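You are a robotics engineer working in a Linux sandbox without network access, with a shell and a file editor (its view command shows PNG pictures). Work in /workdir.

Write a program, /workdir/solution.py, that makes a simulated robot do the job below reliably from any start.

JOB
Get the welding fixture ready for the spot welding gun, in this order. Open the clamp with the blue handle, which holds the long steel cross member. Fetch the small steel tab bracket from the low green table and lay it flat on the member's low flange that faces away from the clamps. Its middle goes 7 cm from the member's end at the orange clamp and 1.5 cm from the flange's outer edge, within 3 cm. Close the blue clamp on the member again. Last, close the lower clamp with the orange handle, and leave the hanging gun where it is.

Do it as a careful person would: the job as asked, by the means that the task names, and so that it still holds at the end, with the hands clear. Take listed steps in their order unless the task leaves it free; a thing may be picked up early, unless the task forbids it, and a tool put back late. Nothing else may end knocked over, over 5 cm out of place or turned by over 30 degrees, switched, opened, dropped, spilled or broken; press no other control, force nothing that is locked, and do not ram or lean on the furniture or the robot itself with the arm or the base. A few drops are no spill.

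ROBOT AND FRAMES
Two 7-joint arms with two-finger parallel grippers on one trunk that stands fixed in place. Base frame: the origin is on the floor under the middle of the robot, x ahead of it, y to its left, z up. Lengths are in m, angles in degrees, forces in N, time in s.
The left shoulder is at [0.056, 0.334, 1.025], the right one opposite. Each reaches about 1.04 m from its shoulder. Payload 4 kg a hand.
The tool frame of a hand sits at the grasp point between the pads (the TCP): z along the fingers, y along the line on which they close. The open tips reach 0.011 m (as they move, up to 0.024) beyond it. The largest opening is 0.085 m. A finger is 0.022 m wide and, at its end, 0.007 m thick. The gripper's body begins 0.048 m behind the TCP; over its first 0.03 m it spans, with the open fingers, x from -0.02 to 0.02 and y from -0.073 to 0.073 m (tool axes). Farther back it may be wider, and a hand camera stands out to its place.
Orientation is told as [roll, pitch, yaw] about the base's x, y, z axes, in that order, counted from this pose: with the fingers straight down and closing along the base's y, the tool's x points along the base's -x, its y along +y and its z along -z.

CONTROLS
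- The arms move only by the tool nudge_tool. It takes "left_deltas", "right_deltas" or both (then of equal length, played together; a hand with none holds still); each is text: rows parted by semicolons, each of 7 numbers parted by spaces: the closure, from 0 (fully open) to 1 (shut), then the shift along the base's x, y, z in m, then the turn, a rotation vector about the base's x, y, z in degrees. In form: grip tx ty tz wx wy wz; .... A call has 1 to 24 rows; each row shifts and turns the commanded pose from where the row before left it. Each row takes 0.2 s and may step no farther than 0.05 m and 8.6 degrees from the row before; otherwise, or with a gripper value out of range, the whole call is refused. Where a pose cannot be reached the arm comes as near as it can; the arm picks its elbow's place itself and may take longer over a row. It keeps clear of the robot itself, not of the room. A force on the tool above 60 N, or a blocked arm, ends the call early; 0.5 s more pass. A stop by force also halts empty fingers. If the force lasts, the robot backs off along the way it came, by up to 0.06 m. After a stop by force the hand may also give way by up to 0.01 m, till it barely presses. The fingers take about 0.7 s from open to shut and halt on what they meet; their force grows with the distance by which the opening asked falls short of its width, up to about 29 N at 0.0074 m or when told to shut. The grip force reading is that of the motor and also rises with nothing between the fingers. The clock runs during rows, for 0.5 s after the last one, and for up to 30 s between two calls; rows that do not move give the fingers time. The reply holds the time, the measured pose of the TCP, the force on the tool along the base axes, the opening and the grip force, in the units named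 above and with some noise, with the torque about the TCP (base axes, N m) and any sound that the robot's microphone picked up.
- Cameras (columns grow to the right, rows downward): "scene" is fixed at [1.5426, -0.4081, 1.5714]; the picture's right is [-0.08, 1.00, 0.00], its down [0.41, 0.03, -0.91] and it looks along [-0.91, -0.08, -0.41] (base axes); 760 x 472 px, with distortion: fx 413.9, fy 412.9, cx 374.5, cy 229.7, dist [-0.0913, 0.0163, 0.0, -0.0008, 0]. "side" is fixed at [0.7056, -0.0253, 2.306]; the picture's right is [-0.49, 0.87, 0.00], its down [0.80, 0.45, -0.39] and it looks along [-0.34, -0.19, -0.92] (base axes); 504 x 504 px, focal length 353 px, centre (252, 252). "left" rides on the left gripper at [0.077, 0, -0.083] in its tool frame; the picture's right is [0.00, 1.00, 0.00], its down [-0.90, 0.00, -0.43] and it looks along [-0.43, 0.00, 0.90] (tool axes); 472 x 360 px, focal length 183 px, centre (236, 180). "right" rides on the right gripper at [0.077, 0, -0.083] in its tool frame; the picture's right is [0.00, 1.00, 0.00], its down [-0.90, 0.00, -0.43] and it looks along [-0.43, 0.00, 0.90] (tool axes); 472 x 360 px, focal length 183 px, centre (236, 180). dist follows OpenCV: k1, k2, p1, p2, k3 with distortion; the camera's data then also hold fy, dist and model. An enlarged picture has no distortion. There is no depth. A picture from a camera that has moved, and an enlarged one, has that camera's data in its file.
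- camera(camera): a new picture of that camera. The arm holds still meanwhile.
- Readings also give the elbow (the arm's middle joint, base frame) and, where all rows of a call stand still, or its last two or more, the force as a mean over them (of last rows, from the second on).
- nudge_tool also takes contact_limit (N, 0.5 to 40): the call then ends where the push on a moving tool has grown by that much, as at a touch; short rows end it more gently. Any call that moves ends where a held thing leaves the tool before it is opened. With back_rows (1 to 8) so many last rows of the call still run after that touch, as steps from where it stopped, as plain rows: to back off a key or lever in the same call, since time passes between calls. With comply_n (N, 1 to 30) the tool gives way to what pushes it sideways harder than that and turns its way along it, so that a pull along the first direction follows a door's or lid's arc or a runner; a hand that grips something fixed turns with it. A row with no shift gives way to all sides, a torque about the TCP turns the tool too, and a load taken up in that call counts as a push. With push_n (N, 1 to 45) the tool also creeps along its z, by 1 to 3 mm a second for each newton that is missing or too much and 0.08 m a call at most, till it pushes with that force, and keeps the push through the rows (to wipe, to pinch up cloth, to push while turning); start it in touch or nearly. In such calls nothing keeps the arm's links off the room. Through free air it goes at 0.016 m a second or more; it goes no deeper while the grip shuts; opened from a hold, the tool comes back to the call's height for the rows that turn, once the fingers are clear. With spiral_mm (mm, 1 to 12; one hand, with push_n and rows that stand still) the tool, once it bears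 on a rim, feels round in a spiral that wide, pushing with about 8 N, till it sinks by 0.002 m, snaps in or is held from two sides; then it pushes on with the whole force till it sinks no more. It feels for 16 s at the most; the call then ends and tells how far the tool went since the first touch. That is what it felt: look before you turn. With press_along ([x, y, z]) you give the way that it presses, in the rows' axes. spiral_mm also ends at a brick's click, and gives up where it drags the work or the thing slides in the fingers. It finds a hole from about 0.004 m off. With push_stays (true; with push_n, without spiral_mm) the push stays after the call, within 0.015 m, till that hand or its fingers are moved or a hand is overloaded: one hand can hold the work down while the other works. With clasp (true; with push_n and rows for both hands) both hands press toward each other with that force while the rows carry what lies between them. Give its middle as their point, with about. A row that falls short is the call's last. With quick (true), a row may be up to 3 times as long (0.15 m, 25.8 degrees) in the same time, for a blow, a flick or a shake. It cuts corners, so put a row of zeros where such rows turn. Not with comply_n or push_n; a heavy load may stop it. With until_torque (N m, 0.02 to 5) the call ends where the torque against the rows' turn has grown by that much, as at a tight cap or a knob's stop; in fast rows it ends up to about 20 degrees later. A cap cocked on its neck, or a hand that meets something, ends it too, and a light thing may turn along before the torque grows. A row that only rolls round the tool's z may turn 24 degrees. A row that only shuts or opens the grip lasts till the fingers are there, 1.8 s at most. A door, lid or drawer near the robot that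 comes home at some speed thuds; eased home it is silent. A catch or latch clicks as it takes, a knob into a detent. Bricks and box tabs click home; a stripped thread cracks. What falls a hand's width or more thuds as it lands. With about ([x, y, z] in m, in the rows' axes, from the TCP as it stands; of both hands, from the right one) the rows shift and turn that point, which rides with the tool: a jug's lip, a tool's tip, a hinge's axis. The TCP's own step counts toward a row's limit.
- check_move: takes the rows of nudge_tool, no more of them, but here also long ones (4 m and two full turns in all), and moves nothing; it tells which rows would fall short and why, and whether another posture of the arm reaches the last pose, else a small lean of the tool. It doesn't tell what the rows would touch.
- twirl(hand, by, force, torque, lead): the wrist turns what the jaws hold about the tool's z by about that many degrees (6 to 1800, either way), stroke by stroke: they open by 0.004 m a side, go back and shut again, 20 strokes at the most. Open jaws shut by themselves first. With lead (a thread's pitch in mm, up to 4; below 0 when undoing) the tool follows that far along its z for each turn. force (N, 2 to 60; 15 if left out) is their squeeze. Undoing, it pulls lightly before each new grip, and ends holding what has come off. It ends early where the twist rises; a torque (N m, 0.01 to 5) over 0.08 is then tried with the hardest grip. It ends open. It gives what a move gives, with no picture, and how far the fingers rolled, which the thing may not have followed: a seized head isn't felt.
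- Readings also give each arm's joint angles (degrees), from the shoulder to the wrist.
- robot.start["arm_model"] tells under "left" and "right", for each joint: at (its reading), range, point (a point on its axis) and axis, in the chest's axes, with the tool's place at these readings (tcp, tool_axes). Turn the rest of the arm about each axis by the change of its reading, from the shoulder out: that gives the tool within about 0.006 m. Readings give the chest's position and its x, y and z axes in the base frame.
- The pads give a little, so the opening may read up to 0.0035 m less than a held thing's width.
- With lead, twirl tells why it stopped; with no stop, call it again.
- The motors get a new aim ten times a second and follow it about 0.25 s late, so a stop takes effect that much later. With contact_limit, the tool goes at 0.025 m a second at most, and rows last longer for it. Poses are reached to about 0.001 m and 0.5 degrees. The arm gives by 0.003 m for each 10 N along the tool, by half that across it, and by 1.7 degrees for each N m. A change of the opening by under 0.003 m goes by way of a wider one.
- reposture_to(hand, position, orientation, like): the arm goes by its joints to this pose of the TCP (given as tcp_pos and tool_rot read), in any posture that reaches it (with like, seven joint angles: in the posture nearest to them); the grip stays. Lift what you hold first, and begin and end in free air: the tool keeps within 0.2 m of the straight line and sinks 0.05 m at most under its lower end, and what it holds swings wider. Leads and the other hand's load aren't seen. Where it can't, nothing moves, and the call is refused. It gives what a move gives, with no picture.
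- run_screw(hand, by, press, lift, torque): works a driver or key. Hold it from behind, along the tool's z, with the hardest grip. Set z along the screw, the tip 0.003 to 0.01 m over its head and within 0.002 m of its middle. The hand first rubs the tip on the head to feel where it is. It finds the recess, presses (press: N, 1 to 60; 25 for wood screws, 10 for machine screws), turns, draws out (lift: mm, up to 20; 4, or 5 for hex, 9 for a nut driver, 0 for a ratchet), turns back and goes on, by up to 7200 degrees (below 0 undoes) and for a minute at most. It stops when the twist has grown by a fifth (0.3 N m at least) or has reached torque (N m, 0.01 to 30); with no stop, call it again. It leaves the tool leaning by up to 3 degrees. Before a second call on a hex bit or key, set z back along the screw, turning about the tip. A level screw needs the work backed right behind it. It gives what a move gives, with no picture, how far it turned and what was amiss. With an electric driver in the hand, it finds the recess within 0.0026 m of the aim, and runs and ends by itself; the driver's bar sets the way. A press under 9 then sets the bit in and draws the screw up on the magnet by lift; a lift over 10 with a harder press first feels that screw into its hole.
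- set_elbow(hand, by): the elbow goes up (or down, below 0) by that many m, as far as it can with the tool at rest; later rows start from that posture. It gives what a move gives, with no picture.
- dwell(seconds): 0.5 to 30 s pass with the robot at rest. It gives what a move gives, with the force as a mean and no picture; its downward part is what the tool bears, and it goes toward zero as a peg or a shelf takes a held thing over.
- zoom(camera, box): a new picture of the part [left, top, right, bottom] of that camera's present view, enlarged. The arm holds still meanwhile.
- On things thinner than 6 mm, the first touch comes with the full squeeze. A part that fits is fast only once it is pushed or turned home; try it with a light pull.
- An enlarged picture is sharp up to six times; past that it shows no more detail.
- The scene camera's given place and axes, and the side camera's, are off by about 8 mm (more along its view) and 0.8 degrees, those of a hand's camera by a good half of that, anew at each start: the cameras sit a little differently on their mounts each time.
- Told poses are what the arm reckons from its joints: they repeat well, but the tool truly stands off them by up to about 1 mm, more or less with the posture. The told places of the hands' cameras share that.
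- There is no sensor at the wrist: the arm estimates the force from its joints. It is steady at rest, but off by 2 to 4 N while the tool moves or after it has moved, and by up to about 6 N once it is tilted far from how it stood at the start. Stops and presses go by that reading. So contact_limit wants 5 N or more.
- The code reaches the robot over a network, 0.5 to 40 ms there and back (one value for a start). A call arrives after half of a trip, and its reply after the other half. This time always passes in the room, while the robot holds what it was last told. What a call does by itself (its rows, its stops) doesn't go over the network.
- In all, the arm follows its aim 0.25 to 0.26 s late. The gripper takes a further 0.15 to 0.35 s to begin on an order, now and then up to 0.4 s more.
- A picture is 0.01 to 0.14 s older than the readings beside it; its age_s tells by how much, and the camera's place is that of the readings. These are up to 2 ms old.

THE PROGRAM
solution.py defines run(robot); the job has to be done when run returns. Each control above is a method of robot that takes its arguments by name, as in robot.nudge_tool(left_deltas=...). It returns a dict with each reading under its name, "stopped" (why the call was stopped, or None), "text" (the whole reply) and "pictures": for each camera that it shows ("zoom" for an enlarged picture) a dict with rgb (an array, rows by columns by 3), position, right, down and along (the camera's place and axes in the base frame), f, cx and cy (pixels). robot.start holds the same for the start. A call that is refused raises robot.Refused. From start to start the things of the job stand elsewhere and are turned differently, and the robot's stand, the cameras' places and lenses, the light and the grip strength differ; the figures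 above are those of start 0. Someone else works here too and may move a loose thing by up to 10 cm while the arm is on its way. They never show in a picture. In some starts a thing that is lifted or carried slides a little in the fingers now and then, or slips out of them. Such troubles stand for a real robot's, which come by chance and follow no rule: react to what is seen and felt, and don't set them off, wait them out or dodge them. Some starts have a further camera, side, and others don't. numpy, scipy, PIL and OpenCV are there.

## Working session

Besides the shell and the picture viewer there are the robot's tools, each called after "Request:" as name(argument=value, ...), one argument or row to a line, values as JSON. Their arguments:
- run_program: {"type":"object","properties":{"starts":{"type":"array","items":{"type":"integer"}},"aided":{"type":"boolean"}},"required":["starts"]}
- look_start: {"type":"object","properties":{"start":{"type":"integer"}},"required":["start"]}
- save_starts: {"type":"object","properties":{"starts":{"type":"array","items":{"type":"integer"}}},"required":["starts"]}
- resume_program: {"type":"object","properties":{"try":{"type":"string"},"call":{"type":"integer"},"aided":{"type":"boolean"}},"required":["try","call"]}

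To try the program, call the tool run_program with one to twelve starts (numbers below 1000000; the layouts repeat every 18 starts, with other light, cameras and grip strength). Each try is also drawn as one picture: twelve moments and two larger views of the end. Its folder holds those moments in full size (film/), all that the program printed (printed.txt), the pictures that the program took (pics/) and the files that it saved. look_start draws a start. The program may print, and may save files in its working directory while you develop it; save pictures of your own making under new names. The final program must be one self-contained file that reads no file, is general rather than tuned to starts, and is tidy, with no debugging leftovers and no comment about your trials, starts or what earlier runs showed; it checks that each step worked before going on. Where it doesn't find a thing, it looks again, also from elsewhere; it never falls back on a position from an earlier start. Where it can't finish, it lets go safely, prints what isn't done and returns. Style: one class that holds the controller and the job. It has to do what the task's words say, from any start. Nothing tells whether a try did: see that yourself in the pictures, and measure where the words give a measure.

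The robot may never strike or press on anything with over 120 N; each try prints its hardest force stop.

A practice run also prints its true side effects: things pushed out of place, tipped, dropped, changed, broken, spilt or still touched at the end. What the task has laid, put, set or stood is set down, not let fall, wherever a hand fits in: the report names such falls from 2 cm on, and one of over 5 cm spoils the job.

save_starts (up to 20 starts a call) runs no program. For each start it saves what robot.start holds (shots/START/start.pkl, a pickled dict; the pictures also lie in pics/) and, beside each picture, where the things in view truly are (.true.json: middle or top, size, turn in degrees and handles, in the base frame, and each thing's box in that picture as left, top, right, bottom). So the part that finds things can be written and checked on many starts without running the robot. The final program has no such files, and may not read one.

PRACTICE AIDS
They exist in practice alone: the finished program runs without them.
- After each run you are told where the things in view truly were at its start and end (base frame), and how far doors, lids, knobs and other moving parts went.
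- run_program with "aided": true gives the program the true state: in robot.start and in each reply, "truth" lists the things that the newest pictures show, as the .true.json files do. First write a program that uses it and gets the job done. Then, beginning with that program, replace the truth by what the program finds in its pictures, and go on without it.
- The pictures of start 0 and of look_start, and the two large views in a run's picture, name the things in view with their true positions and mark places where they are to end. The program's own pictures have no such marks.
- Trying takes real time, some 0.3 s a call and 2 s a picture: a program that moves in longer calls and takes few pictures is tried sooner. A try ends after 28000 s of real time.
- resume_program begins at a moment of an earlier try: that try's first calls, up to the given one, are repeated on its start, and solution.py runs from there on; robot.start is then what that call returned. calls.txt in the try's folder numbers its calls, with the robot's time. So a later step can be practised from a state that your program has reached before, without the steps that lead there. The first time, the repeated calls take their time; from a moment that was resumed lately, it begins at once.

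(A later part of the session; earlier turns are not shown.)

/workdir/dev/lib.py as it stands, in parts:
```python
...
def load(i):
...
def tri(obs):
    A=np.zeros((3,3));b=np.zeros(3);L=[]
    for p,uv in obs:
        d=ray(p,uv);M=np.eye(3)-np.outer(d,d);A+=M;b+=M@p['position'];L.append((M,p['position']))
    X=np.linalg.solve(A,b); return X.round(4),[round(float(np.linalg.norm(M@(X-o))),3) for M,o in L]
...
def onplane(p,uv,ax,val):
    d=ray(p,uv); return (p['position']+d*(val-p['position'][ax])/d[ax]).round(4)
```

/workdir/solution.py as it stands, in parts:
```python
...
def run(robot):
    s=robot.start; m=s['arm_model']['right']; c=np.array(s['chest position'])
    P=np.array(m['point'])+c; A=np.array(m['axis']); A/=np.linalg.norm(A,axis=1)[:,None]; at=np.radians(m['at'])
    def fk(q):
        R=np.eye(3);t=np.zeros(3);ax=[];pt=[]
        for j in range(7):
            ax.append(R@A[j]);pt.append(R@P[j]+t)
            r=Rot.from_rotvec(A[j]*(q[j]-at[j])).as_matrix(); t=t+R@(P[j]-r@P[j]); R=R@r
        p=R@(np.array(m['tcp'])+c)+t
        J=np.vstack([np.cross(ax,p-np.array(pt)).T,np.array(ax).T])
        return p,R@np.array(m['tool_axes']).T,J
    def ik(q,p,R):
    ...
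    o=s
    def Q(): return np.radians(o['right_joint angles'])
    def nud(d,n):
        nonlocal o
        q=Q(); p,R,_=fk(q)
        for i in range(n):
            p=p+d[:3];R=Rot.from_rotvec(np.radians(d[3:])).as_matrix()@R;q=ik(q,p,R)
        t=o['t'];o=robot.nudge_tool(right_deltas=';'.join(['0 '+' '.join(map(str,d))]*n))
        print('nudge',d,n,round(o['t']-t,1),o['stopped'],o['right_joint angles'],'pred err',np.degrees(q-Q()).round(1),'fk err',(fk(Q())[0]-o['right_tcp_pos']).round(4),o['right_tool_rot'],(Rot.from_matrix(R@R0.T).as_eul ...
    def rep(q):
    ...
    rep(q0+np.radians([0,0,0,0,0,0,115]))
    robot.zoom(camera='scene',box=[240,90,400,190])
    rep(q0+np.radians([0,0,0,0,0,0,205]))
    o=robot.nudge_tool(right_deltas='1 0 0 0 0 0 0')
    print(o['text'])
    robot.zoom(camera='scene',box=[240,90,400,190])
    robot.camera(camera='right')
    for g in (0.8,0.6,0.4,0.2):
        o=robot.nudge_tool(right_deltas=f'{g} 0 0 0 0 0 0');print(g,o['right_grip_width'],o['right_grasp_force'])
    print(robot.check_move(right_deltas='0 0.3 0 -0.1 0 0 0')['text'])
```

View /workdir/dev/t.png

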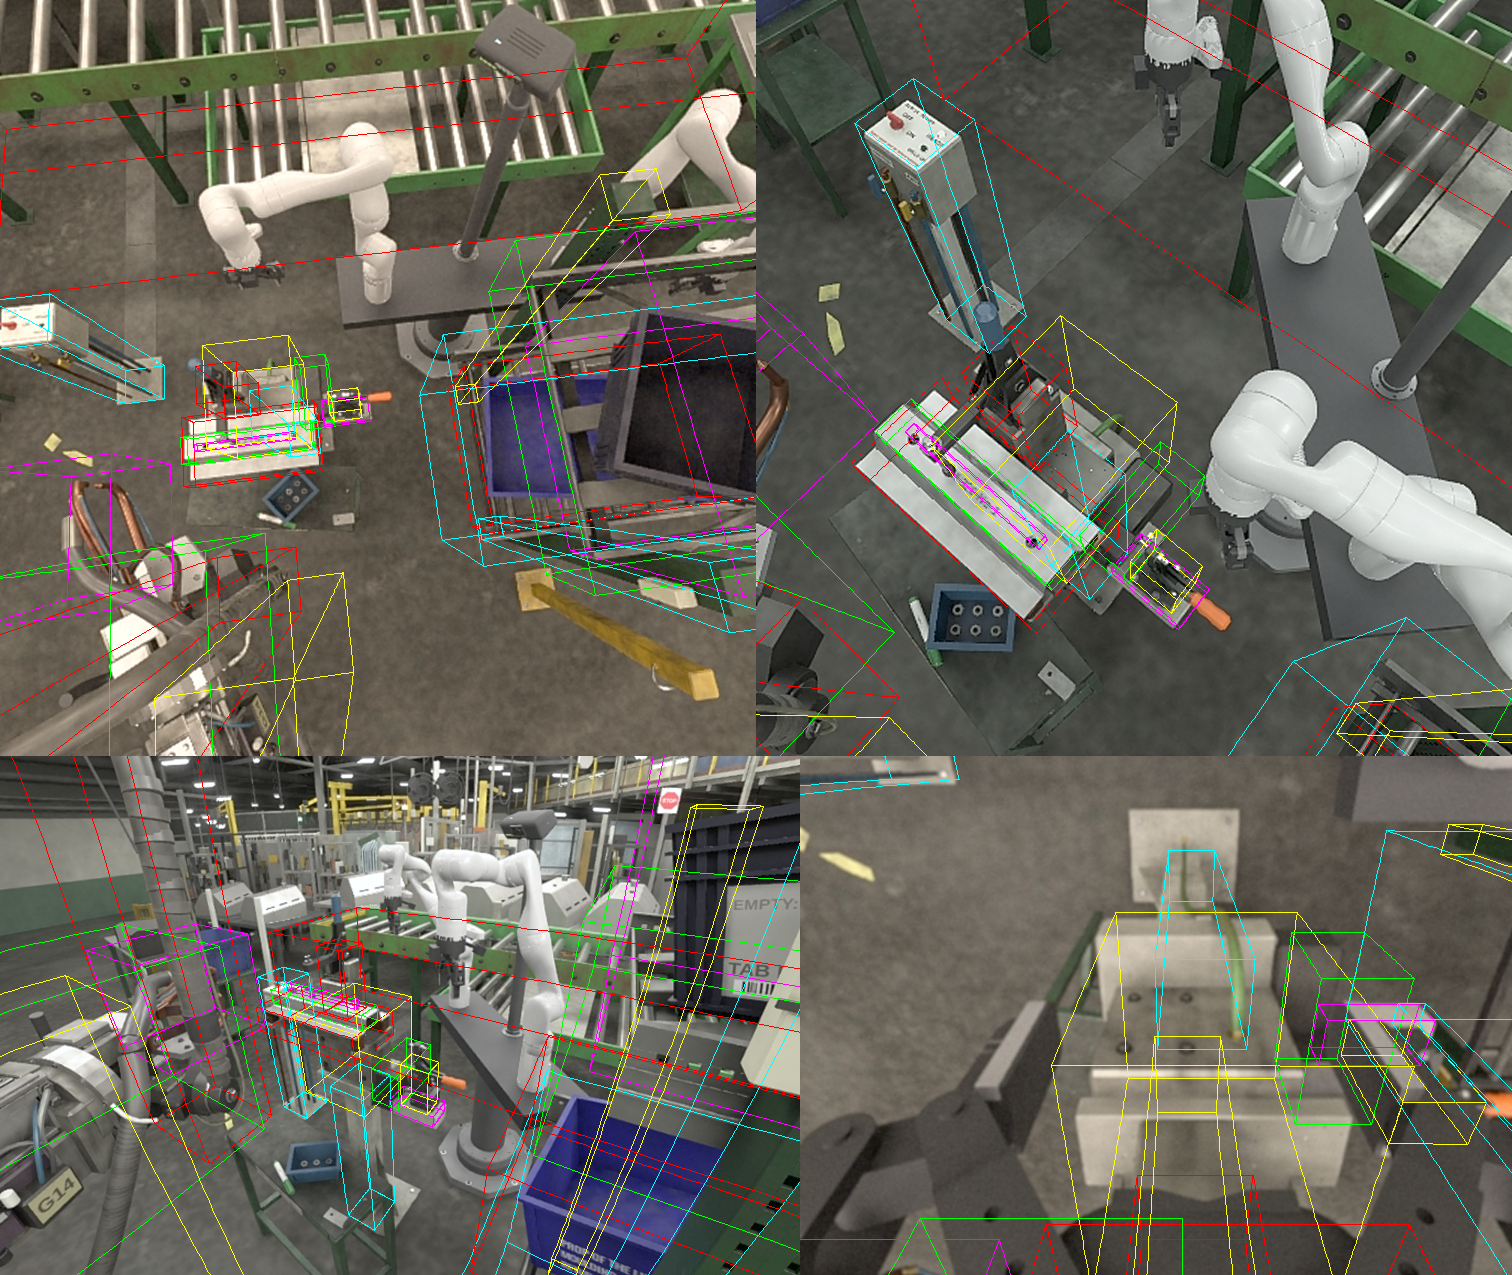

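```bash
cd /workdir/dev; python3 - <<'E'
from lib import *
def B(i,c): return load(i)[0]['pictures'][c]
print('plate',[onplane(B(7,'side'),((x-756)/1.5,y/1.5),2,.74) for x,y in((1243,200),(1355,198),(1323,625))],onplane(B(15,'side'),(343/1.5,322/1.5),2,.74))
print('mast',onplane(B(7,'side'),((1394-756)/1.5,378/1.5),2,.74),onplane(B(15,'side'),(466/1.5,252/1.5),2,.74))
print('head',tri([(B(15,'side'),(350,36)),(B(4,'side'),(354,112)),(B(0,'scene'),(523,56)),(B(12,'scene'),(455,62))]))
E
cat > p1_head.py <<'E'
"""Gets the welding fixture ready: blue clamp open, bracket on the flange, both clamps shut.

Poses are 4 x 4 matrices and angles are in degrees, joint angles in radians. The fixture's
frame has its origin on the floor under the blue clamp's pivot, x from that clamp toward the
cross member and y along the member toward the orange clamp. Only the dimensions of the
equipment are known beforehand; where it stands is measured in the pictures.
"""
import itertools

import cv2
import numpy as np
from scipy import ndimage, optimize
from scipy.spatial.transform import Rotation


def shift(x=0.0, y=0.0, z=0.0):
    pose = np.eye(4)
    pose[:3, 3] = x, y, z
    return pose


def turn(axes, angles):
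    pose = np.eye(4)
    pose[:3, :3] = Rotation.from_euler(axes, angles, degrees=True).as_matrix()
    return pose


def offset(step):
    """The pose made of a shift and a rotation vector."""
    pose = shift(*step[:3])
    pose[:3, :3] = Rotation.from_rotvec(step[3:], degrees=True).as_matrix()
    return pose


def step_between(a, b):
    """The shift and the rotation vector, in base axes, that lead from pose a to pose b."""
    spin = Rotation.from_matrix(b[..., :3, :3] @ np.swapaxes(a[..., :3, :3], -1, -2))
    return np.concatenate([b[..., :3, 3] - a[..., :3, 3], spin.as_rotvec(degrees=True)], -1)


def line(a, b, count):
    """Evenly spaced poses after a, up to b."""
    step = step_between(a, b)
    poses = []
    for part in np.arange(1, count + 1) / count:
        pose = offset(step * part) @ a
        pose[:3, 3] = a[:3, 3] + step[:3] * part
        poses.append(pose)
    return poses


def apply(pose, points):
    return np.asarray(points) @ pose[:3, :3].T + pose[:3, 3]


inv, norm = np.linalg.inv, np.linalg.norm
DOWN = turn("y", 180)

# A clamp's handle points along its hinge's z when shut and opens by a turn about the hinge's y.
CLAMPS = {
    "blue": {"hinge": shift(0, 0, 1.19) @ turn("z", 180), "sleeve": (0.091, 0.166),
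             "hold": 0.140, "arm": 0.13, "spindle": 0.085},
    "orange": {"hinge": shift(0.013, 0.265, 0.876) @ turn("z", 90), "sleeve": (0.078, 0.143),
               "hold": 0.120, "arm": 0.085, "spindle": 0.03},
}
SHUT, OPEN = 0.0, 88.0

# The bracket's frame is under the middle of its plate, with x toward the upright tab.
LENGTH, WIDTH, HEIGHT, SHEET = 0.070, 0.032, 0.022, 0.003
TABLE_TOP, FLANGE_TOP = 0.58, 1.068
MEMBER_END, FLANGE_EDGE = 0.20, 0.205
GOAL = np.array([FLANGE_EDGE - 0.015, MEMBER_END - 0.07, FLANGE_TOP])

# Boxes to keep out of, as x, y and z ranges: the cell in the fixture's frame, the trunk in the base's.
CELL = np.array([
    (0.04, 0.215, -0.13, 0.21, 0.99, 1.068),     # flanges and their rests
    (0.10, 0.16, -0.12, 0.20, 1.06, 1.103),      # crown of the member
    (0.122, 0.138, -0.08, 0.16, 1.10, 1.123),    # locating pins
    (-0.15, 0.12, -0.09, 0.17, 0.72, 1.01),      # body of the fixture
    (-0.10, 0.06, -0.04, 0.10, 0.0, 0.72),       # its post
    (-0.045, 0.045, -0.04, 0.055, 1.0, 1.21),    # foot of the blue clamp
    (-0.11, 0.06, 0.14, 0.235, 0.74, 0.86),      # block under the orange clamp
    (-0.025, 0.055, 0.20, 0.35, 0.72, 0.76),     # shelf of the orange clamp
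    (-0.02, 0.045, 0.235, 0.325, 0.75, 0.90),    # foot of the orange clamp
    (0.14, 0.44, -0.28, 0.31, 0.0, TABLE_TOP),   # green table
    (-0.16, 0.52, 0.61, 2.6, 0.0, 0.88),         # rack: lower shelves
    (0.0, 0.42, 0.61, 1.3, 0.8, 1.08),           # rack: tote
    (-0.14, 0.50, 0.67, 2.6, 1.22, 1.45),        # rack: upper shelf
    (0.03, 0.45, 0.70, 2.6, 1.3, 1.75),          # rack: crates
    (-0.18, -0.09, 0.79, 0.89, 0.0, 1.57),       # rack: post
    (0.40, 0.56, -0.10, 0.11, 0.93, 2.2),        # gun: cable
    (0.36, 1.3, -0.45, 0.0, 0.8, 1.3),           # gun: body
    (0.14, 0.45, -0.48, -0.21, 0.95, 1.25),      # gun: electrodes
    (0.6, 1.0, -0.1, 0.15, 0.0, 1.3),            # gun: hoses
    (-0.47, -0.30, -0.82, -0.63, 0.0, 0.85),     # switch post
])
TRUNK = np.array([
    (-0.07, 0.18, -0.44, 0.44, 0.68, 0.745),     # shoulder plate
    (-0.11, 0.11, -0.11, 0.11, 0.0, 0.70),       # pedestal
    (-0.05, 0.03, -0.04, 0.04, 0.74, 1.55),      # mast
    (-0.09, 0.12, -0.12, 0.12, 1.48, 1.66),      # head
])

# Balls (x, y, z, radius) that cover the wrist, the hand's body and its cameras, in the tool frame.
HAND = np.array(
    [(0, 0, z, 0.041) for z in (-0.27, -0.235, -0.2, -0.165, -0.135, -0.11)]
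    + [(0.056, y, -0.143, 0.02) for y in (-0.032, 0, 0.032)]
    + [(0, y, -0.072, 0.022) for y in (-0.05, -0.018, 0.018, 0.05)]
    + [(0.082, 0, -0.092, 0.021), (-0.042, 0, -0.088, 0.025)])
STROKE = 0.085
FINGERTIP = 0.024


class Unfinished(Exception):
    """A step of the job could not be done."""


class FixtureJob:
    """Controls the arm that stands nearest to the fixture and does the job with it."""

    def __init__(self, robot):
        self.robot = robot
        self.state = robot.start
        self.random = np.random.default_rng(1)
        self.hand = None
        self.fixture = None
        self.opening = STROKE
        self.angles = {"blue": SHUT, "orange": OPEN}
        self.clutter = np.zeros((0, 4))
        self.views = []
        self.mounts = {}

E
cat > p2_motion.py <<'E'
    # ---- The arm's model ----

    def chain(self, joints, hand=None):
        """For each row of joint angles: a point and the axis of every joint, and the tool's pose."""
        model = self.robot.start["arm_model"][hand or self.hand]
        count = len(joints)
        spin = np.tile(np.transpose(self.robot.start["chest axes"]), (count, 1, 1))
        place = np.tile(self.robot.start["chest position"], (count, 1))
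        points, axes = np.empty((2, count, 7, 3))
        for j, change in enumerate((joints - np.radians(model["at"])).T):
            point, axis = np.array(model["point"][j]), model["axis"][j] / norm(model["axis"][j])
            points[:, j], axes[:, j] = spin @ point + place, spin @ axis
            spin = spin @ Rotation.from_rotvec(np.outer(change, axis)).as_matrix()
            place = points[:, j] - spin @ point
        tool = np.tile(np.eye(4), (count, 1, 1))
        tool[:, :3, :3] = spin @ np.transpose(model["tool_axes"])
        tool[:, :3, 3] = spin @ model["tcp"] + place
        return points, axes, tool

    def limits(self):
        return np.radians(self.robot.start["arm_model"][self.hand]["range"]).T

    def solve(self, joints, targets, rounds):
        """Moves each posture to its target by the least joint motion; also tells which arrive."""
        for _ in range(rounds):
            points, axes, tool = self.chain(joints)
            error = step_between(tool, targets)
            error[:, 3:] = np.radians(error[:, 3:]) * 0.3
            jacobian = np.concatenate([np.cross(axes, tool[:, None, :3, 3] - points), axes * 0.3], 2)
            square = jacobian.transpose(0, 2, 1) @ jacobian + 1e-4 * np.eye(6)
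            change = (jacobian @ np.linalg.solve(square, error[..., None]))[..., 0]
            joints = joints + change / np.maximum(1, abs(change).max(1, keepdims=True) / 0.5)
        return joints, norm(error, axis=1) < 0.002

    def balls(self, joints, hand=None):
        """Centres and radii of balls that cover the arm; the last four are the fingers."""
        points, axes, tool = self.chain(joints, hand)
        shoulder, elbow, wrist = points[:, 1], points[:, 3], points[:, 5]
        arm = [(shoulder - [0, 0, drop], 0.055) for drop in (0.24, 0.16, 0.08, 0.0)]
        arm += [(shoulder + (elbow - shoulder) * part, 0.052) for part in np.linspace(0.15, 0.85, 6)]
        arm += [(elbow + axes[:, 3] * side, 0.052) for side in (-0.025, 0.025)]
        arm += [(elbow + (wrist - elbow) * part, 0.056 - 0.015 * part) for part in np.linspace(0.15, 0.85, 6)]
        arm += [(wrist + axes[:, 5] * side, 0.041) for side in (-0.022, 0.022)]
        half = self.opening / 2
        finger = [(0.03 + half / 2, -0.045, 0.022), (0.012 + half, -0.026, 0.019),
                  (0.005 + half, -0.004, 0.013), (0.003 + half, 0.013, 0.012)]
        own = np.vstack([HAND, [(0, side * y, z, r) for y, z, r in finger for side in (-1, 1)]])
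        carried = own[:, :3] @ tool[:, :3, :3].transpose(0, 2, 1) + tool[:, None, :3, 3]
        centres = np.concatenate([np.stack([centre for centre, _ in arm], 1), carried], 1)
        return centres, np.r_[[radius for _, radius in arm], own[:, 3]]

    def round_obstacles(self, working):
        """Balls that cover the idle arm, the table's clutter and the clamps not being worked."""
        idle = "left" if self.hand == "right" else "right"
        centres, radii = self.balls(np.radians([self.state[idle + "_joint angles"]]), idle)
        found = [np.c_[centres[0], radii + 0.02][::2], self.clutter]
        for name, clamp in CLAMPS.items():
            if name != working:
                parts = [(0, 0, z) for z in np.linspace(0.03, clamp["sleeve"][1] - 0.01, 6)]
                parts += [(-x, 0, 0.01) for x in np.linspace(0.04, clamp["arm"], 4)]
                parts += [(-clamp["arm"], 0, -z) for z in np.linspace(0.02, clamp["spindle"], 3)]
                parts = apply(self.handle_frame(name, self.angles[name]), parts)
                found.append(np.c_[parts, np.full(len(parts), 0.018)])
        return np.vstack(found)

    def clearance(self, joints, obstacles, fingers=True):
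        """For each posture, the arm's least distance from the cell and from the robot itself."""
        def from_boxes(centres, radii, boxes):
            square = 0.0
            for k in range(3):
                values = centres[..., k, None]
                square = square + np.maximum(np.maximum(boxes[:, 2 * k] - values, values - boxes[:, 2 * k + 1]), 0) ** 2
            return (np.sqrt(square.min(2)) - radii).min(1)

        def from_balls(centres, radii, others, sizes):
            square = ((centres ** 2).sum(-1)[..., None] + (others ** 2).sum(-1)[..., None, :]
                      - 2 * centres @ np.swapaxes(others, -1, -2))
            return ((np.sqrt(abs(square)) - sizes).min(2) - radii).min(1)

        centres, radii = self.balls(joints)
        if not fingers:
            # At work the fingers are meant to touch, and the knuckles need no room to spare.
            centres, radii = centres[:, :-4], np.r_[radii[:-8], radii[-8:-4] - 0.025]
        moving, sizes = centres[:, 5:], radii[5:]
        return np.min([from_boxes(apply(inv(self.fixture), moving), sizes, CELL),
                       from_boxes(moving, sizes + 0.015, TRUNK),
                       from_balls(moving, sizes, obstacles[:, :3], obstacles[:, 3]),
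                       from_balls(centres[:, 18:], radii[18:] + 0.02, centres[:, :10], radii[:10])], 0)

    # ---- Planning ----

    def plan(self, paths, costs=0.0, working=None, room=0.045, least=0.01):
        """Picks the tool path, and the posture to begin it in, that keeps the whole arm clearest."""
        paths = np.array(paths)
        low, high = self.limits()
        which = np.repeat(np.arange(len(paths)), max(8, 1500 // len(paths)))
        seeds = self.random.uniform(low, high, (len(which), 7))
        seeds[::2] = self.joints() + self.random.normal(0, 0.5, seeds[::2].shape)
        first, good = self.solve(seeds, paths[which, 0], 25)
        joints = first = (first + np.pi) % (2 * np.pi) - np.pi
        obstacles = self.round_obstacles(working)
        gap, slack = np.full(len(which), room), np.full(len(which), 0.35)
        for k in range(paths.shape[1]):
            before = joints
            joints, good = self.solve(joints, paths[which, k], 3)
            slack = np.minimum(slack, np.minimum(joints - low - [0, 0, 0, 0.25, 0, 0, 0], high - joints).min(1))
            good &= (slack > 0.06) & (abs(joints - before).max(1) < 0.5)
            if good.any():
                gap[good] = np.minimum(gap[good], self.clearance(joints[good], obstacles, fingers=not working))
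            good &= gap > least
            if not good.any():
                return None
            which, first, joints, gap, slack = (a[good] for a in (which, first, joints, gap, slack))
        score = (100 * gap + 3 * slack - 0.2 * norm(first - self.joints(), axis=1)
                 - np.broadcast_to(costs, len(paths))[which])
        best = score.argmax()
        self.note("plan", len(which), "gap", gap[best].round(3), "slack", slack[best].round(2), np.degrees(first[best]).round())
        return which[best], first[best]

    def route(self, goal):
        """Postures that lead to the goal in straight, clear joint moves (two growing trees)."""
        start = self.joints()
        low, high = self.limits()
        obstacles = self.round_obstacles(None)
        ends = np.array([start, goal])
        at_ends = self.clearance(ends, obstacles) - 0.004

        def advance(a, b, room):
            steps = np.linspace(a, b, int(abs(b - a).max() / 0.035) + 2)
            needed = np.minimum(room, (at_ends + 0.06 * norm(steps[:, None] - ends, axis=2)).min(1))
            blocked = np.flatnonzero(self.clearance(steps, obstacles) < needed)
            return (steps[max(blocked[0] - 3, 0)], False) if len(blocked) else (b, True)

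        def grow(tree, target, room):
            branch = min(tree, key=lambda nodes: norm(nodes[-1] - target))
            reached, arrived = advance(branch[-1], target, room)
            tree.append(branch + [reached])
            return arrived

        def search(room):
            trees = [[start]], [[goal]]
            for k in range(200):
                sample = np.clip(self.random.normal(ends.mean(0), 0.4 + abs(goal - start) / 2), low + 0.1, high - 0.1)
                grow(trees[k % 2], sample, room)
                if grow(trees[1 - k % 2], trees[k % 2][-1][-1], room):
                    return shorten(trees[0][-1] + trees[1][-1][-2::-1], room)
            return None

        def shorten(nodes, room):
            for _ in range(4):
                dense = [q for a, b in zip(nodes, nodes[1:]) for q in np.linspace(a, b, 4)[:-1]] + nodes[-1:]
                nodes, at = [dense[0]], 0
                while at < len(dense) - 1:
                    at = next((k for k in range(len(dense) - 1, at + 1, -1)
                               if advance(dense[at], dense[k], room)[1]), at + 1)
                    nodes.append(dense[at])
                nodes.reverse()
            return nodes

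        for room in (0.05, 0.035, 0.02):
            if advance(start, goal, room)[1]:
                return [start, goal]
            found = [nodes for nodes in (search(room) for _ in range(3)) if nodes]
            if found:
                return min(found, key=lambda nodes: norm(np.diff(nodes, axis=0), axis=1).sum())
        raise Unfinished("the arm finds no clear way")

    # ---- Moving ----

    def read(self, name):
        return np.array(self.state[f"{self.hand}_{name}"])

    def joints(self):
        return np.radians(self.read("joint angles"))

    def tool(self):
        return shift(*self.read("tcp_pos")) @ turn("xyz", self.read("tool_rot")) @ DOWN

    def travel(self, goal):
        """Takes the arm through free air into a posture."""
        nodes = self.route(goal)[1:]
        self.note("route", len(nodes))
        while nodes:
            start = self.joints()
            poses = self.chain(np.linspace(start, nodes[0], 12))[2]
            places = poses[:, :3, 3]
            bulge = norm(places - np.linspace(places[0], places[-1], 12), axis=1).max()
            if bulge > 0.12 or places[:, 2].min() < places[[0, -1], 2].min() - 0.03:
                nodes.insert(0, (start + nodes[0]) / 2)
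                continue
            angles = Rotation.from_matrix((poses[-1] @ DOWN)[:3, :3]).as_euler("xyz", degrees=True)
            self.state = self.robot.reposture_to(hand=self.hand, position=places[-1].tolist(),
                                                 orientation=angles.tolist(), like=np.degrees(nodes[0]).tolist())
            self.note(" rep", self.state["t"], np.degrees(self.joints() - nodes[0]).round(), self.state["stopped"])
            nodes.pop(0)
            if self.state["stopped"]:
                raise Unfinished(f"the arm was stopped on its way: {self.state['stopped']}")

    def follow(self, poses, start=None, pace=0.02, **options):
        """Leads the tool through poses at pace metres a row; tells whether nothing stopped it."""
        last = self.tool() if start is None else start
        rows = []
        for pose in poses:
            step = step_between(last, pose)
            count = int(max(norm(step[:3]) / pace, norm(step[3:]) / 6)) + 1
            rows += [" ".join(f"{value:.5f}" for value in (1 - self.opening / STROKE, *step / count))] * count
            last = pose
        for k in range(0, len(rows), 24):
            self.state = self.robot.nudge_tool(**{self.hand + "_deltas": "; ".join(rows[k:k + 24])}, **options)
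            self.note(" nudge", self.state["t"], apply(inv(self.fixture), self.read("tcp_pos")).round(4), "F", self.read("force"), "w", self.read("grip_width"), self.read("grasp_force"), "gap", self.clearance(self.joints()[None], self.round_obstacles(None)[:20], False).round(3), self.state["stopped"], [l for l in self.state["text"].split("\n") if not l.startswith(("left", "right", "chest", "t:"))])
            if self.state["stopped"]:
                return False
        return True

    def grip(self, opening):
        """Sets the fingers and returns the opening at which they come to rest."""
        self.opening = opening
        self.follow([self.tool()] * 4)
        return float(self.read("grip_width"))

    def handle_frame(self, name, angle):
        return self.fixture @ CLAMPS[name]["hinge"] @ turn("y", angle)

E
cat > p9_aided.py <<'E'
    def note(self,*a): print(*a)
    def swing(self, name, target):
        clamp=CLAMPS[name]; begin=self.angles[name]
        paths=[];costs=[];par=[]
        parts=np.linspace(0,1,12)
        for az,e_shut,e_open,flip in itertools.product((0,),(-20,0,20,45,60,75,90),(-60,-45,-30,-15,0),(0,180)):
            path=[]
            for a in begin+(target-begin)*parts:
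                e=e_shut+(e_open-e_shut)*a/OPEN
                path.append(self.handle_frame(name,a)@shift(z=clamp['hold'])@turn('ZY',[az,e])@DOWN@turn('z',flip))
            back=shift(z=-0.075)
            paths.append([path[0]@back]+line(path[0]@back,path[0],2)[:-1]+path+line(path[-1],path[-1]@back,2))
            costs.append(abs(e_shut-e_open)/100);par.append((az,e_shut,e_open,flip))
        self.grip(0.06)
        k,q=self.plan(paths,costs,name); print(name,par[k]); path=paths[k]
        self.travel(q)
        self.robot.camera(camera=self.hand)
        self.follow(path[1:3],contact_limit=15)
        self.grip(0)
        self.robot.camera(camera=self.hand)
        for a,b in zip(path[2:13],path[3:14]):
            if not self.follow([b],start=a,pace=0.008): break
            T={t['name']:t for t in self.state.get('truth',[])}
            print('   angle',T.get(name+' clamp handle',{}).get('now'),T.get(name+' clamp arm',{}).get('now'))
        self.grip(0.06)
        self.follow([self.tool()@back])
        self.angles[name]=target
        self.robot.camera(camera=self.hand)
    def look(self,target,eyes):
        paths=[]
        for eye in eyes:
            for az in range(0,360,30):
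                e=apply(self.fixture,eye);d=apply(self.fixture,target)-e;d/=norm(d)
                x=np.cross([0.01,1,0.],d);x/=norm(x);P=np.eye(4);P[:3,:3]=np.c_[x,np.cross(d,x),d];P[:3,3]=e
                paths.append([P@turn('z',az)@turn('y',6)@shift(-0.077,0,0.083)])
        k,q=self.plan(paths);self.travel(q)
        self.robot.camera(camera=self.hand)
        self.robot.zoom(camera=self.hand,box=[118,25,354,205])
    def go(self):
        T={t['name']:t for t in self.robot.start['truth']}
        b=T['blue clamp handle'];yaw=np.degrees(np.arctan2(b['axis'][1],b['axis'][0]))+90
        self.fixture=shift(*b['pivot'][:2])@turn('z',yaw)
        self.hand='left' if apply(self.fixture,GOAL)[1]>0 else 'right'
        self.look([.08,.15,1.08],[[-.05,.2,1.45],[0,.25,1.45],[-.1,.25,1.42]])
        self.swing('blue',OPEN)
        t=T['steel tab bracket'];B=shift(*t['centre'][:2],TABLE_TOP)@turn('z',t['yaw'])
        self.look([.29,.18,.58],[[.22,.27,.85],[.18,.3,.85],[.25,.3,.85]])
        self.grip(0.03)
        paths=[];par=[];costs=[]
        for lean,flip,end in itertools.product((-25,-20,-15,-10,0,10,15,20,25),(0,180),(90,)):
            G=shift(LENGTH/2-SHEET/2,0,0.006+0.011*abs(np.sin(np.radians(lean))))@turn('x',lean)@turn('z',90+flip)@DOWN@shift(z=-FINGERTIP)
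            pick=B@G;put=self.fixture@shift(*GOAL)@turn('z',end)@G
            for vx,vy in ((.29,.25),(.29,.31),(.22,.33),(.25,.38)):
                v1=self.fixture@shift(vx,vy,.75)@turn('z',end)@G;v2=shift(z=.38)@v1
                way=[shift(z=.08)@pick,pick,shift(z=.08)@pick,v1,v2,shift(z=.06)@put,put,shift(z=.06)@put]
                paths.append(way[:1]+[p for a,b,n in zip(way,way[1:],(2,2,4,10,5,2,2)) for p in line(a,b,n)]);par.append((lean,flip,end,vx,vy,way));costs.append(abs(lean)/40)
        k,q=self.plan(paths,costs,'bracket');print(par[k][:-1]);way=par[k][-1]
        self.travel(q)
        self.robot.camera(camera=self.hand)
        self.robot.zoom(camera=self.hand,box=[157,110,315,230])
        self.follow([way[1]],contact_limit=10)
        self.grip(0)
        self.robot.camera(camera=self.hand)
        self.follow(way[2:6])
        self.robot.camera(camera=self.hand)
        self.follow([shift(z=.01)@way[6]])
        self.follow([shift(z=-.006)@way[6]],pace=.001,contact_limit=6)
        self.grip(.025)
        self.follow(way[7:])
        self.robot.camera(camera=self.hand)
        self.swing('blue',SHUT)
        self.swing('orange',SHUT)

def run(robot):
    FixtureJob(robot).go()
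E
cat > fake.py <<'E'
import sys,time,numpy as np
sys.path.insert(0,'/workdir')
from lib import load
import solution as S
from scipy.spatial.transform import Rotation
class Fake:
    class Refused(Exception): pass
    def __init__(s,i):
        s.start,T,s.F=load(i); s.start['truth']=list(T.values()); s.T=T; s.s=dict(s.start); s.s['text']=''; s.k=S.FixtureJob(s)
    def set(s,h,q):
        s.k.hand=h; P=s.k.chain(q[None])[2][0]; s.s=dict(s.s)
        s.s[h+'_joint angles']=np.degrees(q); s.s[h+'_tcp_pos']=P[:3,3]; s.s[h+'_tool_rot']=Rotation.from_matrix((P@S.DOWN)[:3,:3]).as_euler('xyz',degrees=True); return s.s
    def reposture_to(s,hand,position,orientation,like): return s.set(hand,np.radians(like))
    def nudge_tool(s,**k):
        h='left' if 'left_deltas' in k else 'right'; s.k.hand=h; q=np.radians(s.s[h+'_joint angles'])[None]; P=s.k.chain(q)[2][0]
        for r in k[h+'_deltas'].split(';'):
            r=np.array(r.split(),float); t=P[:3,3]+r[1:4]; P=S.offset(r[1:])@P; P[:3,3]=t; q,_=s.k.solve(q,P[None],3)
        return s.set(h,q[0])
    def camera(s,**k): return s.s
    zoom=camera
if __name__=='__main__':
    S.FixtureJob.note=lambda s,*a: print('  ',*a) if a[0] in('plan',) else (print('   route',a[1],end='') if a[0]=='route' else None)
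    import builtins
    S.print=lambda *a: None if 'angle' in str(a[0]) else print('  ',*a,end='')
    for i in map(int,sys.argv[1:]):
        t=time.time(); print('==',i)
        try: S.run(Fake(i))
        except Exception as e: print('FAIL',repr(e))
        print(round(time.time()-t,1),'s')
E
cat p1_head.py p2_motion.py p9_aided.py > ../solution.py; OMP_NUM_THREADS=1 python3 fake.py 0 2 3 9 17
```

```text
plate [array([ 0.1794, -0.4558,  0.74  ]), array([-0.0685, -0.4379,  0.74  ]), array([0.1844, 0.445 , 0.74  ])] [ 0.1543 -0.4503  0.74  ]
mast [-0.0478  0.0021  0.74  ] [-0.0547  0.0156  0.74  ]
head (array([-0.0309, -0.0204,  1.5566]), [0.01, 0.01, 0.005, 0.017])
== 0
   plan 516 gap 0.045 slack 0.35 [  -9.   -3.   -1.   61.   16.   95. -113.]
   route 1   plan 491 gap 0.045 slack 0.35 [  62.  -46.   66.   57.   23.   78. -149.]
   blue (0, 60, 0, 180)   route 1   plan 488 gap 0.045 slack 0.35 [ 147.  -70.  123.   93.   99.   68. -125.]
   route 3   plan 1 gap 0.01 slack 0.16 [   3.   62.   34.   87.  116.  -36. -115.]
   (-15, 0, 90, 0.25, 0.38)   route 3   plan 307 gap 0.045 slack 0.35 [ 29. -45. 111. 102. 129. -68. -66.]
   blue (0, 60, 0, 0)   route 1   plan 33 gap 0.045 slack 0.29 [ 158.  -37.  120.  103.   53.   85. -147.]
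   orange (0, 45, -60, 0)   route 45.3 s
== 2
   plan 503 gap 0.045 slack 0.35 [  -7.   -8.  -21.   71.   24.   95. -103.]
   route 2   plan 563 gap 0.045 slack 0.35 [  39.  -32.   66.   75.   -4.   67. -142.]
   blue (0, 60, 0, 180)   route 2   plan 532 gap 0.045 slack 0.35 [  35.   60.   31.   89.   17.   26. -131.]
   route 2FAIL TypeError('cannot unpack non-iterable NoneType object')
2.3 s
== 3
   plan 258 gap 0.045 slack 0.35 [-32. -23. -33.  81.  -2.  82.  -4.]
   route 4   plan 29 gap 0.045 slack 0.15 [ 67.  35.  20.  63.  78.  93. -96.]
   blue (0, 90, -30, 0)   route 3   plan 498 gap 0.045 slack 0.35 [ -19.   55.   10.   71.  -34.   49. -132.]
   route 4   plan 25 gap 0.026 slack 0.23 [-21.  69. -11.  57.  20.  47. -40.]
   (-10, 0, 90, 0.25, 0.38)   route 2   plan 27 gap 0.045 slack 0.16 [ 69.  39.  12.  43.  51. 108. -91.]
   blue (0, 75, -30, 0)   route 5   plan 27 gap 0.045 slack 0.21 [ -9.  11.  48. 127. -42.  60. -52.]
   orange (0, 45, -60, 180)   route 411.4 s
== 9
   plan 490 gap 0.045 slack 0.35 [-53. -15. -32.  73.  18.  96. -99.]
   route 1   plan 277 gap 0.045 slack 0.35 [-141.  -38.  -86.   49.    4.   88.  -49.]
   blue (0, 60, 0, 0)   route 4   plan 498 gap 0.045 slack 0.35 [-92.  45. -24. 112.  -3.   8. -42.]
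   route 3FAIL TypeError('cannot unpack non-iterable NoneType object')
4.3 s
== 17
   plan 128 gap 0.045 slack 0.35 [ -9. -15. -24.  71.  11.  96.  46.]
   route 2   plan 391 gap 0.045 slack 0.34 [-28. -14.  10.  72. -24.  85.  33.]
   blue (0, 45, -30, 0)   route 2   plan 591 gap 0.045 slack 0.35 [41. 58. 35. 81. -7. 42. 12.]
   route 3FAIL TypeError('cannot unpack non-iterable NoneType object')
2.9 s/workdir/solution.py:400: UserWarning: Gimbal lock detected. Setting third angle to zero since it is not possible to uniquely determine all angles.
  self.swing('blue',OPEN)
/workdir/solution.py:324: UserWarning: Gimbal lock detected. Setting third angle to zero since it is not possible to uniquely determine all angles.
  self.state = self.robot.reposture_to(hand=self.hand, position=places[-1].tolist(),
/workdir/solution.py:341: UserWarning: Gimbal lock detected. Setting third angle to zero since it is not possible to uniquely determine all angles.
  self.state = self.robot.nudge_tool(**{self.hand + "_deltas": "; ".join(rows[k:k + 24])}, **options)
```

```bash
cd /workdir/dev; python3 - <<'E'
import re
s=open('p1_head.py').read()
s=s.replace("(-0.07, 0.18, -0.44, 0.44, 0.68, 0.745), ","(-0.08, 0.17, -0.45, 0.45, 0.68, 0.745), ").replace("(-0.05, 0.03, -0.04, 0.04, 0.74, 1.55),  ","(-0.09, -0.01, -0.04, 0.04, 0.74, 1.55), ").replace("(-0.09, 0.12, -0.12, 0.12, 1.48, 1.66)","(-0.12, 0.06, -0.11, 0.11, 1.48, 1.63)")
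open('p1_head.py','w').write(s)
E
cat p1_head.py p2_motion.py p9_aided.py > ../solution.py; cat > t4.py <<'E'
from fake import *
from solution import *
last={}
FixtureJob.note=lambda s,*a: last.update(a=a)
def job(i):
    r=Fake(i);j=FixtureJob(r);j.fixture=r.F;j.hand='left' if apply(j.fixture,GOAL)[1]>0 else 'right';j.opening=.03;j.angles['blue']=OPEN;return j
def best(j,B,leans,side=False):
    paths=[];par=[]
    for lean,flip in itertools.product(leans,(0,180)):
        G=(shift(0.02,0,.004)@turn('y',lean)@turn('z',flip) if side else shift(LENGTH/2-SHEET/2,0,0.006+0.011*abs(np.sin(np.radians(lean))))@turn('x',lean)@turn('z',90+flip))@DOWN@shift(z=-FINGERTIP)
        paths.append([shift(z=h)@B@G for h in(.07,.035,0)]);par.append((lean,flip))
    r=j.plan(paths,0,'bracket',least=-0.02)
    return '   --   ' if r is None else f"{last['a'][3]*1000:3.0f}/{par[r[0]][0]:3d} "
if __name__=='__main__':
  for i in (0,2,4,17,3,9):
    j=job(i);print('layout',i,'place',[best(j,j.fixture@shift(*GOAL)@turn('z',90),[l]) for l in(0,-10,-15,-20,-25)])
    for y in(.15,.2,.25):
        print('  y',y,'tab',*[best(j,j.fixture@shift(x,y,.58)@turn('z',90),(-25,-20,-15,-10,0)) for x in(.17,.21,.26,.32,.38)],'side',*[best(j,j.fixture@shift(x,y,.58)@turn('z',90),(0,15,30),True) for x in(.17,.21,.26,.32,.38)])
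E
OMP_NUM_THREADS=1 python3 t4.py
```

```text
layout 0 place ['   --   ', '   --   ', ' 32/-15 ', ' 27/-20 ', ' 22/-25 ']
  y 0.15 tab    --       --       --       --       --    side  26/ 30   40/ 30   45/ 30     --       --   
  y 0.2 tab    --    -11/-20   -5/  0   -3/-25   18/-15  side  41/ 30   45/ 30   45/ 15     --       --   
  y 0.25 tab  20/  0   23/-10   30/-20   34/-25   45/-15  side  43/ 15   45/ 15   45/ 15   45/ 15     --   
layout 2 place ['   --   ', ' 37/-10 ', ' 32/-15 ', ' 27/-20 ', ' 22/-25 ']
  y 0.15 tab    --       --       --       --       --    side  26/ 30   40/ 30   45/ 30    9/ 15     --   
  y 0.2 tab -20/-15  -11/-20   -5/  0   -3/-10   17/-15  side  41/ 30   45/ 30   45/ 15   34/ 15     --   
  y 0.25 tab  19/  0   20/-15   27/-20   31/-25   45/-15  side  43/ 15   45/ 15   45/ 15   45/ 15     --   
layout 4 place ['   --   ', '   --   ', ' 32/-15 ', ' 27/-20 ', ' 22/-25 ']
  y 0.15 tab    --       --       --       --       --    side  26/ 30   38/ 30   13/ 30     --       --   
  y 0.2 tab    --    -16/-20   -4/-25   -6/-25   -6/-25  side  43/ 30   45/ 30   22/ 15     --       --   
  y 0.25 tab  15/  0   18/-15   21/-20   26/-25   20/-25  side  43/ 15   45/ 15   39/ 15     --       --   
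layout 17 place ['   --   ', ' 37/-10 ', ' 32/-15 ', ' 27/-20 ', ' 22/-25 ']
  y 0.15 tab    --       --       --       --       --    side  26/ 30   24/ 30   10/ 15     --       --   
  y 0.2 tab    --    -17/-20   -6/  0   -7/-25   -6/-25  side  41/ 30   36/ 30   15/ 15     --       --   
  y 0.25 tab  12/  0   13/-10   18/  0   17/-25   17/-25  side  43/ 15   45/ 15   16/  0     --       --   
layout 3 place ['   --   ', ' 37/-10 ', ' 32/-15 ', ' 27/-20 ', ' 18/-25 ']
  y 0.15 tab    --       --    -15/  0   24/  0   24/-10  side  26/ 30   40/ 30   42/ 30   45/ 15   42/ 30 
  y 0.2 tab -17/-10  -14/-20   -6/  0   45/  0   45/-10  side  43/ 30   45/ 30   45/ 15   45/ 15   45/ 30 
  y 0.25 tab  28/  0   33/-10   34/-20   45/  0   45/-15  side  43/ 15   45/ 15   45/ 15   45/ 15   45/ 15 
layout 9 place [' 39/  0 ', ' 31/-10 ', ' 26/-15 ', ' 22/-20 ', ' 18/-25 ']
  y 0.15 tab    --       --    -15/  0   30/  0   31/-10  side  26/ 30   40/ 30   42/ 30   45/ 15   45/ 15 
  y 0.2 tab -17/-10  -17/-10   -4/  0   45/  0   45/-10  side  43/ 30   45/ 30   45/ 15   45/ 15   45/ 15 
  y 0.25 tab  27/  0   32/-10   33/-15   45/  0   45/-15  side  43/ 15   45/ 15   45/ 15   45/ 15   45/ 15 
```

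```bash
cd /workdir/dev; cat > t5.py <<'E'
from t4 import *
def best2(j,B):
    paths=[];par=[];c=[]
    for lean,rock,flip in itertools.product((-25,-20,-15),(0,5,10,15,20,25),(0,180)):
        G=shift(LENGTH/2-SHEET/2,0,0)@turn('y',rock)@shift(z=.009)@turn('x',lean)@turn('z',90+flip)@DOWN@shift(z=-FINGERTIP)
        paths.append([B@G@shift(z=-h) for h in(.06,.03,0)]);par.append((lean,rock));c.append(rock/20)
    r=j.plan(paths,c,'bracket',least=-0.02)
    return '     --     ' if r is None else f"{last['a'][3]*1000:3.0f}/{par[r[0]][0]:3d}/{par[r[0]][1]:2d}  "
for i in (0,2,4,17,3,9):
    j=job(i);print('layout',i)
    for y in(.14,.19,.24):
        print('  y',y,*[best2(j,j.fixture@shift(x,y,.58)@turn('z',90)) for x in(.17,.21,.26,.31,.35,.38,.41)])
E
OMP_NUM_THREADS=1 python3 t5.py
```

```text
layout 0
  y 0.14  -7/-15/20    23/-15/20    45/-15/20    45/-15/20    45/-20/20    45/-25/20    45/-25/20  
  y 0.19   2/-15/25    40/-15/25    45/-15/15    45/-25/10    45/-25/10    45/-25/10    45/-25/15  
  y 0.24   0/-15/10    42/-15/15    45/-15/ 5    45/-20/ 5    45/-20/ 5    45/-20/ 5    45/-25/ 5  
layout 2
  y 0.14  -7/-15/20    25/-15/20    45/-15/20    45/-15/20    45/-20/20    45/-25/20    45/-25/20  
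  y 0.19   3/-15/25    37/-15/25    45/-15/15    45/-25/10    45/-25/10    45/-15/10    45/-20/10  
  y 0.24   5/-15/15    40/-15/15    45/-15/ 5    45/-20/ 5    45/-25/ 5    45/-25/ 5    45/-25/ 5  
layout 4
  y 0.14 -12/-15/20    12/-15/25    29/-15/20    33/-15/25    23/-25/25     9/-25/20        --     
  y 0.19  -2/-15/20    26/-15/25    44/-15/20    45/-15/20    38/-25/25    22/-25/15    -7/-25/15  
  y 0.24   5/-15/20    37/-15/20    45/-15/10    45/-15/10    44/-20/10    33/-25/10     6/-25/10  
layout 17
  y 0.14 -17/-15/10     5/-15/15    19/-15/20    14/-15/20    15/-25/15     0/-25/10    -5/-25/10  
  y 0.19 -12/-15/ 5    23/-15/25    38/-15/25    29/-20/20    24/-25/20    14/-25/10    -3/-25/10  
  y 0.24   5/-15/15    34/-15/20    45/-15/20    41/-20/15    34/-25/20    17/-25/10    -0/-25/ 0  
layout 3
  y 0.14 -12/-15/15    26/-15/20    45/-15/20    45/-15/20    45/-25/20    45/-20/20    45/-15/15  
  y 0.19  -2/-15/20    35/-15/15    44/-15/10    45/-20/10    45/-20/10    45/-15/10    45/-15/ 5  
  y 0.24   5/-15/20    45/-15/20    45/-15/ 5    45/-15/ 5    45/-15/ 5    45/-20/ 5    45/-15/ 0  
layout 9
  y 0.14  -9/-15/20    32/-15/25    45/-15/20    45/-15/20    45/-15/20    45/-20/20    43/-15/10  
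  y 0.19  -9/-15/ 5    40/-15/25    45/-15/15    45/-15/15    45/-20/10    45/-15/10    45/-15/ 5  
  y 0.24   5/-15/15    45/-15/20    45/-15/ 5    45/-15/ 5    45/-15/ 5    45/-15/ 5    45/-15/ 0  
```

```bash
cd /workdir/dev; python3 - <<'E'
s=open('p1_head.py').read()
s=s.replace("        self.opening = STROKE\n","        self.opening = STROKE\n        self.load = None\n")
open('p1_head.py','w').write(s)
s=open('p2_motion.py').read()
s=s.replace('''        carried = own[:, :3]''','''        if self.load is not None and hand is None:
            plate = apply(self.load, [(x, 0, 0.004) for x in (-0.024, 0, 0.024)])
            own = np.vstack([own, np.c_[plate, np.full(3, 0.02)]])
        carried = own[:, :3]''')
s=s.replace('''"""Centres and radii of balls that cover the arm; the last four are the fingers."""''','''"""Centres and radii of balls that cover the arm, the hand, the fingers and their load."""''')
s=s.replace('''            centres, radii = centres[:, :-4], np.r_[radii[:-8], radii[-8:-4] - 0.025]''','''            knuckles = 20 + len(HAND)
            centres = centres[:, :knuckles + 4]
            radii = np.r_[radii[:knuckles], radii[knuckles:knuckles + 4] - 0.025]''')
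open('p2_motion.py','w').write(s)
s=open('p9_aided.py').read()
a=s.index("        self.grip(0.03)"); b=s.index("        self.swing('blue',SHUT)")
s=s[:a]+'''        self.grip(0.024)
        t={t['name']:t for t in self.state.get('truth',[])}.get('steel tab bracket',t);B=shift(*t['centre'][:2],TABLE_TOP)@turn('z',t['yaw']);print(t)
        paths=[];par=[];costs=[]
        for lean,rock,flip in itertools.product((-25,-20,-15),(0,5,10,15,20,25),(0,180)):
            H=shift(z=.009)@turn('x',lean)@turn('z',90+flip)@DOWN@shift(z=-FINGERTIP)
            G=shift(LENGTH/2-SHEET/2,0,0)@turn('y',rock)@H
            paths.append([B@G@shift(z=-h) for h in(.06,.03,0)]);par.append((lean,rock,flip,shift(LENGTH/2-SHEET/2,0,0)@H));costs.append(rock/20+abs(lean)/30)
        k,q=self.plan(paths,costs,'bracket');print(par[k][:-1]);way=paths[k];G=par[k][-1]
        self.travel(q)
        self.robot.camera(camera=self.hand)
        self.robot.zoom(camera=self.hand,box=[138,100,334,250])
        self.follow([way[-1]],contact_limit=10)
        def tr():
            o=self.robot.camera(camera=self.hand)
            print([(t['centre'],t['yaw'],t['tilt'],apply(self.tool()@inv(G),[0,0,.011]).round(3)) for t in o.get('truth',[]) if 'tab' in t['name']])
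        tr()
        self.grip(0)
        tr()
        self.load=inv(G)
        self.follow([shift(z=.06)@way[-1]])
        tr()
        put=self.fixture@shift(*GOAL)@turn('z',90)@G
        k,q=self.plan([[shift(z=h)@put for h in(.05,.025,0)]],0,'bracket')
        self.travel(q)
        tr()
        self.follow([shift(z=.01)@put])
        self.robot.zoom(camera=self.hand,box=[98,80,374,290])
        self.follow([shift(z=-.006)@put],pace=.001,contact_limit=6)
        tr()
        self.grip(.024);self.load=None
        self.follow([shift(z=.05)@put])
        tr()
'''+s[b:]
s=s.replace("(-20,0,20,45,60,75,90)","(-20,0,20,45,60,72,85)")
open('p9_aided.py','w').write(s)
E
cat p1_head.py p2_motion.py p9_aided.py > ../solution.py; OMP_NUM_THREADS=1 python3 fake.py 10 2>&1 | cut -c1-150 | tail -3
```

```text
   route 2   [([0.662, -0.451, 0.591], 90.0, 0, array([ 0.64 , -0.52 ,  1.129]))]   [([0.662, -0.451, 0.591], 90.0, 0, array([ 0.64 , -0.52 ,  1.073])
   blue (0, 45, 0, 0)   route 1   plan 63 gap 0.045 slack 0.35 [61. 35. 47. 95.  2. 69. 71.]
   orange (0, 45, -60, 180)   route 25.3 s
```

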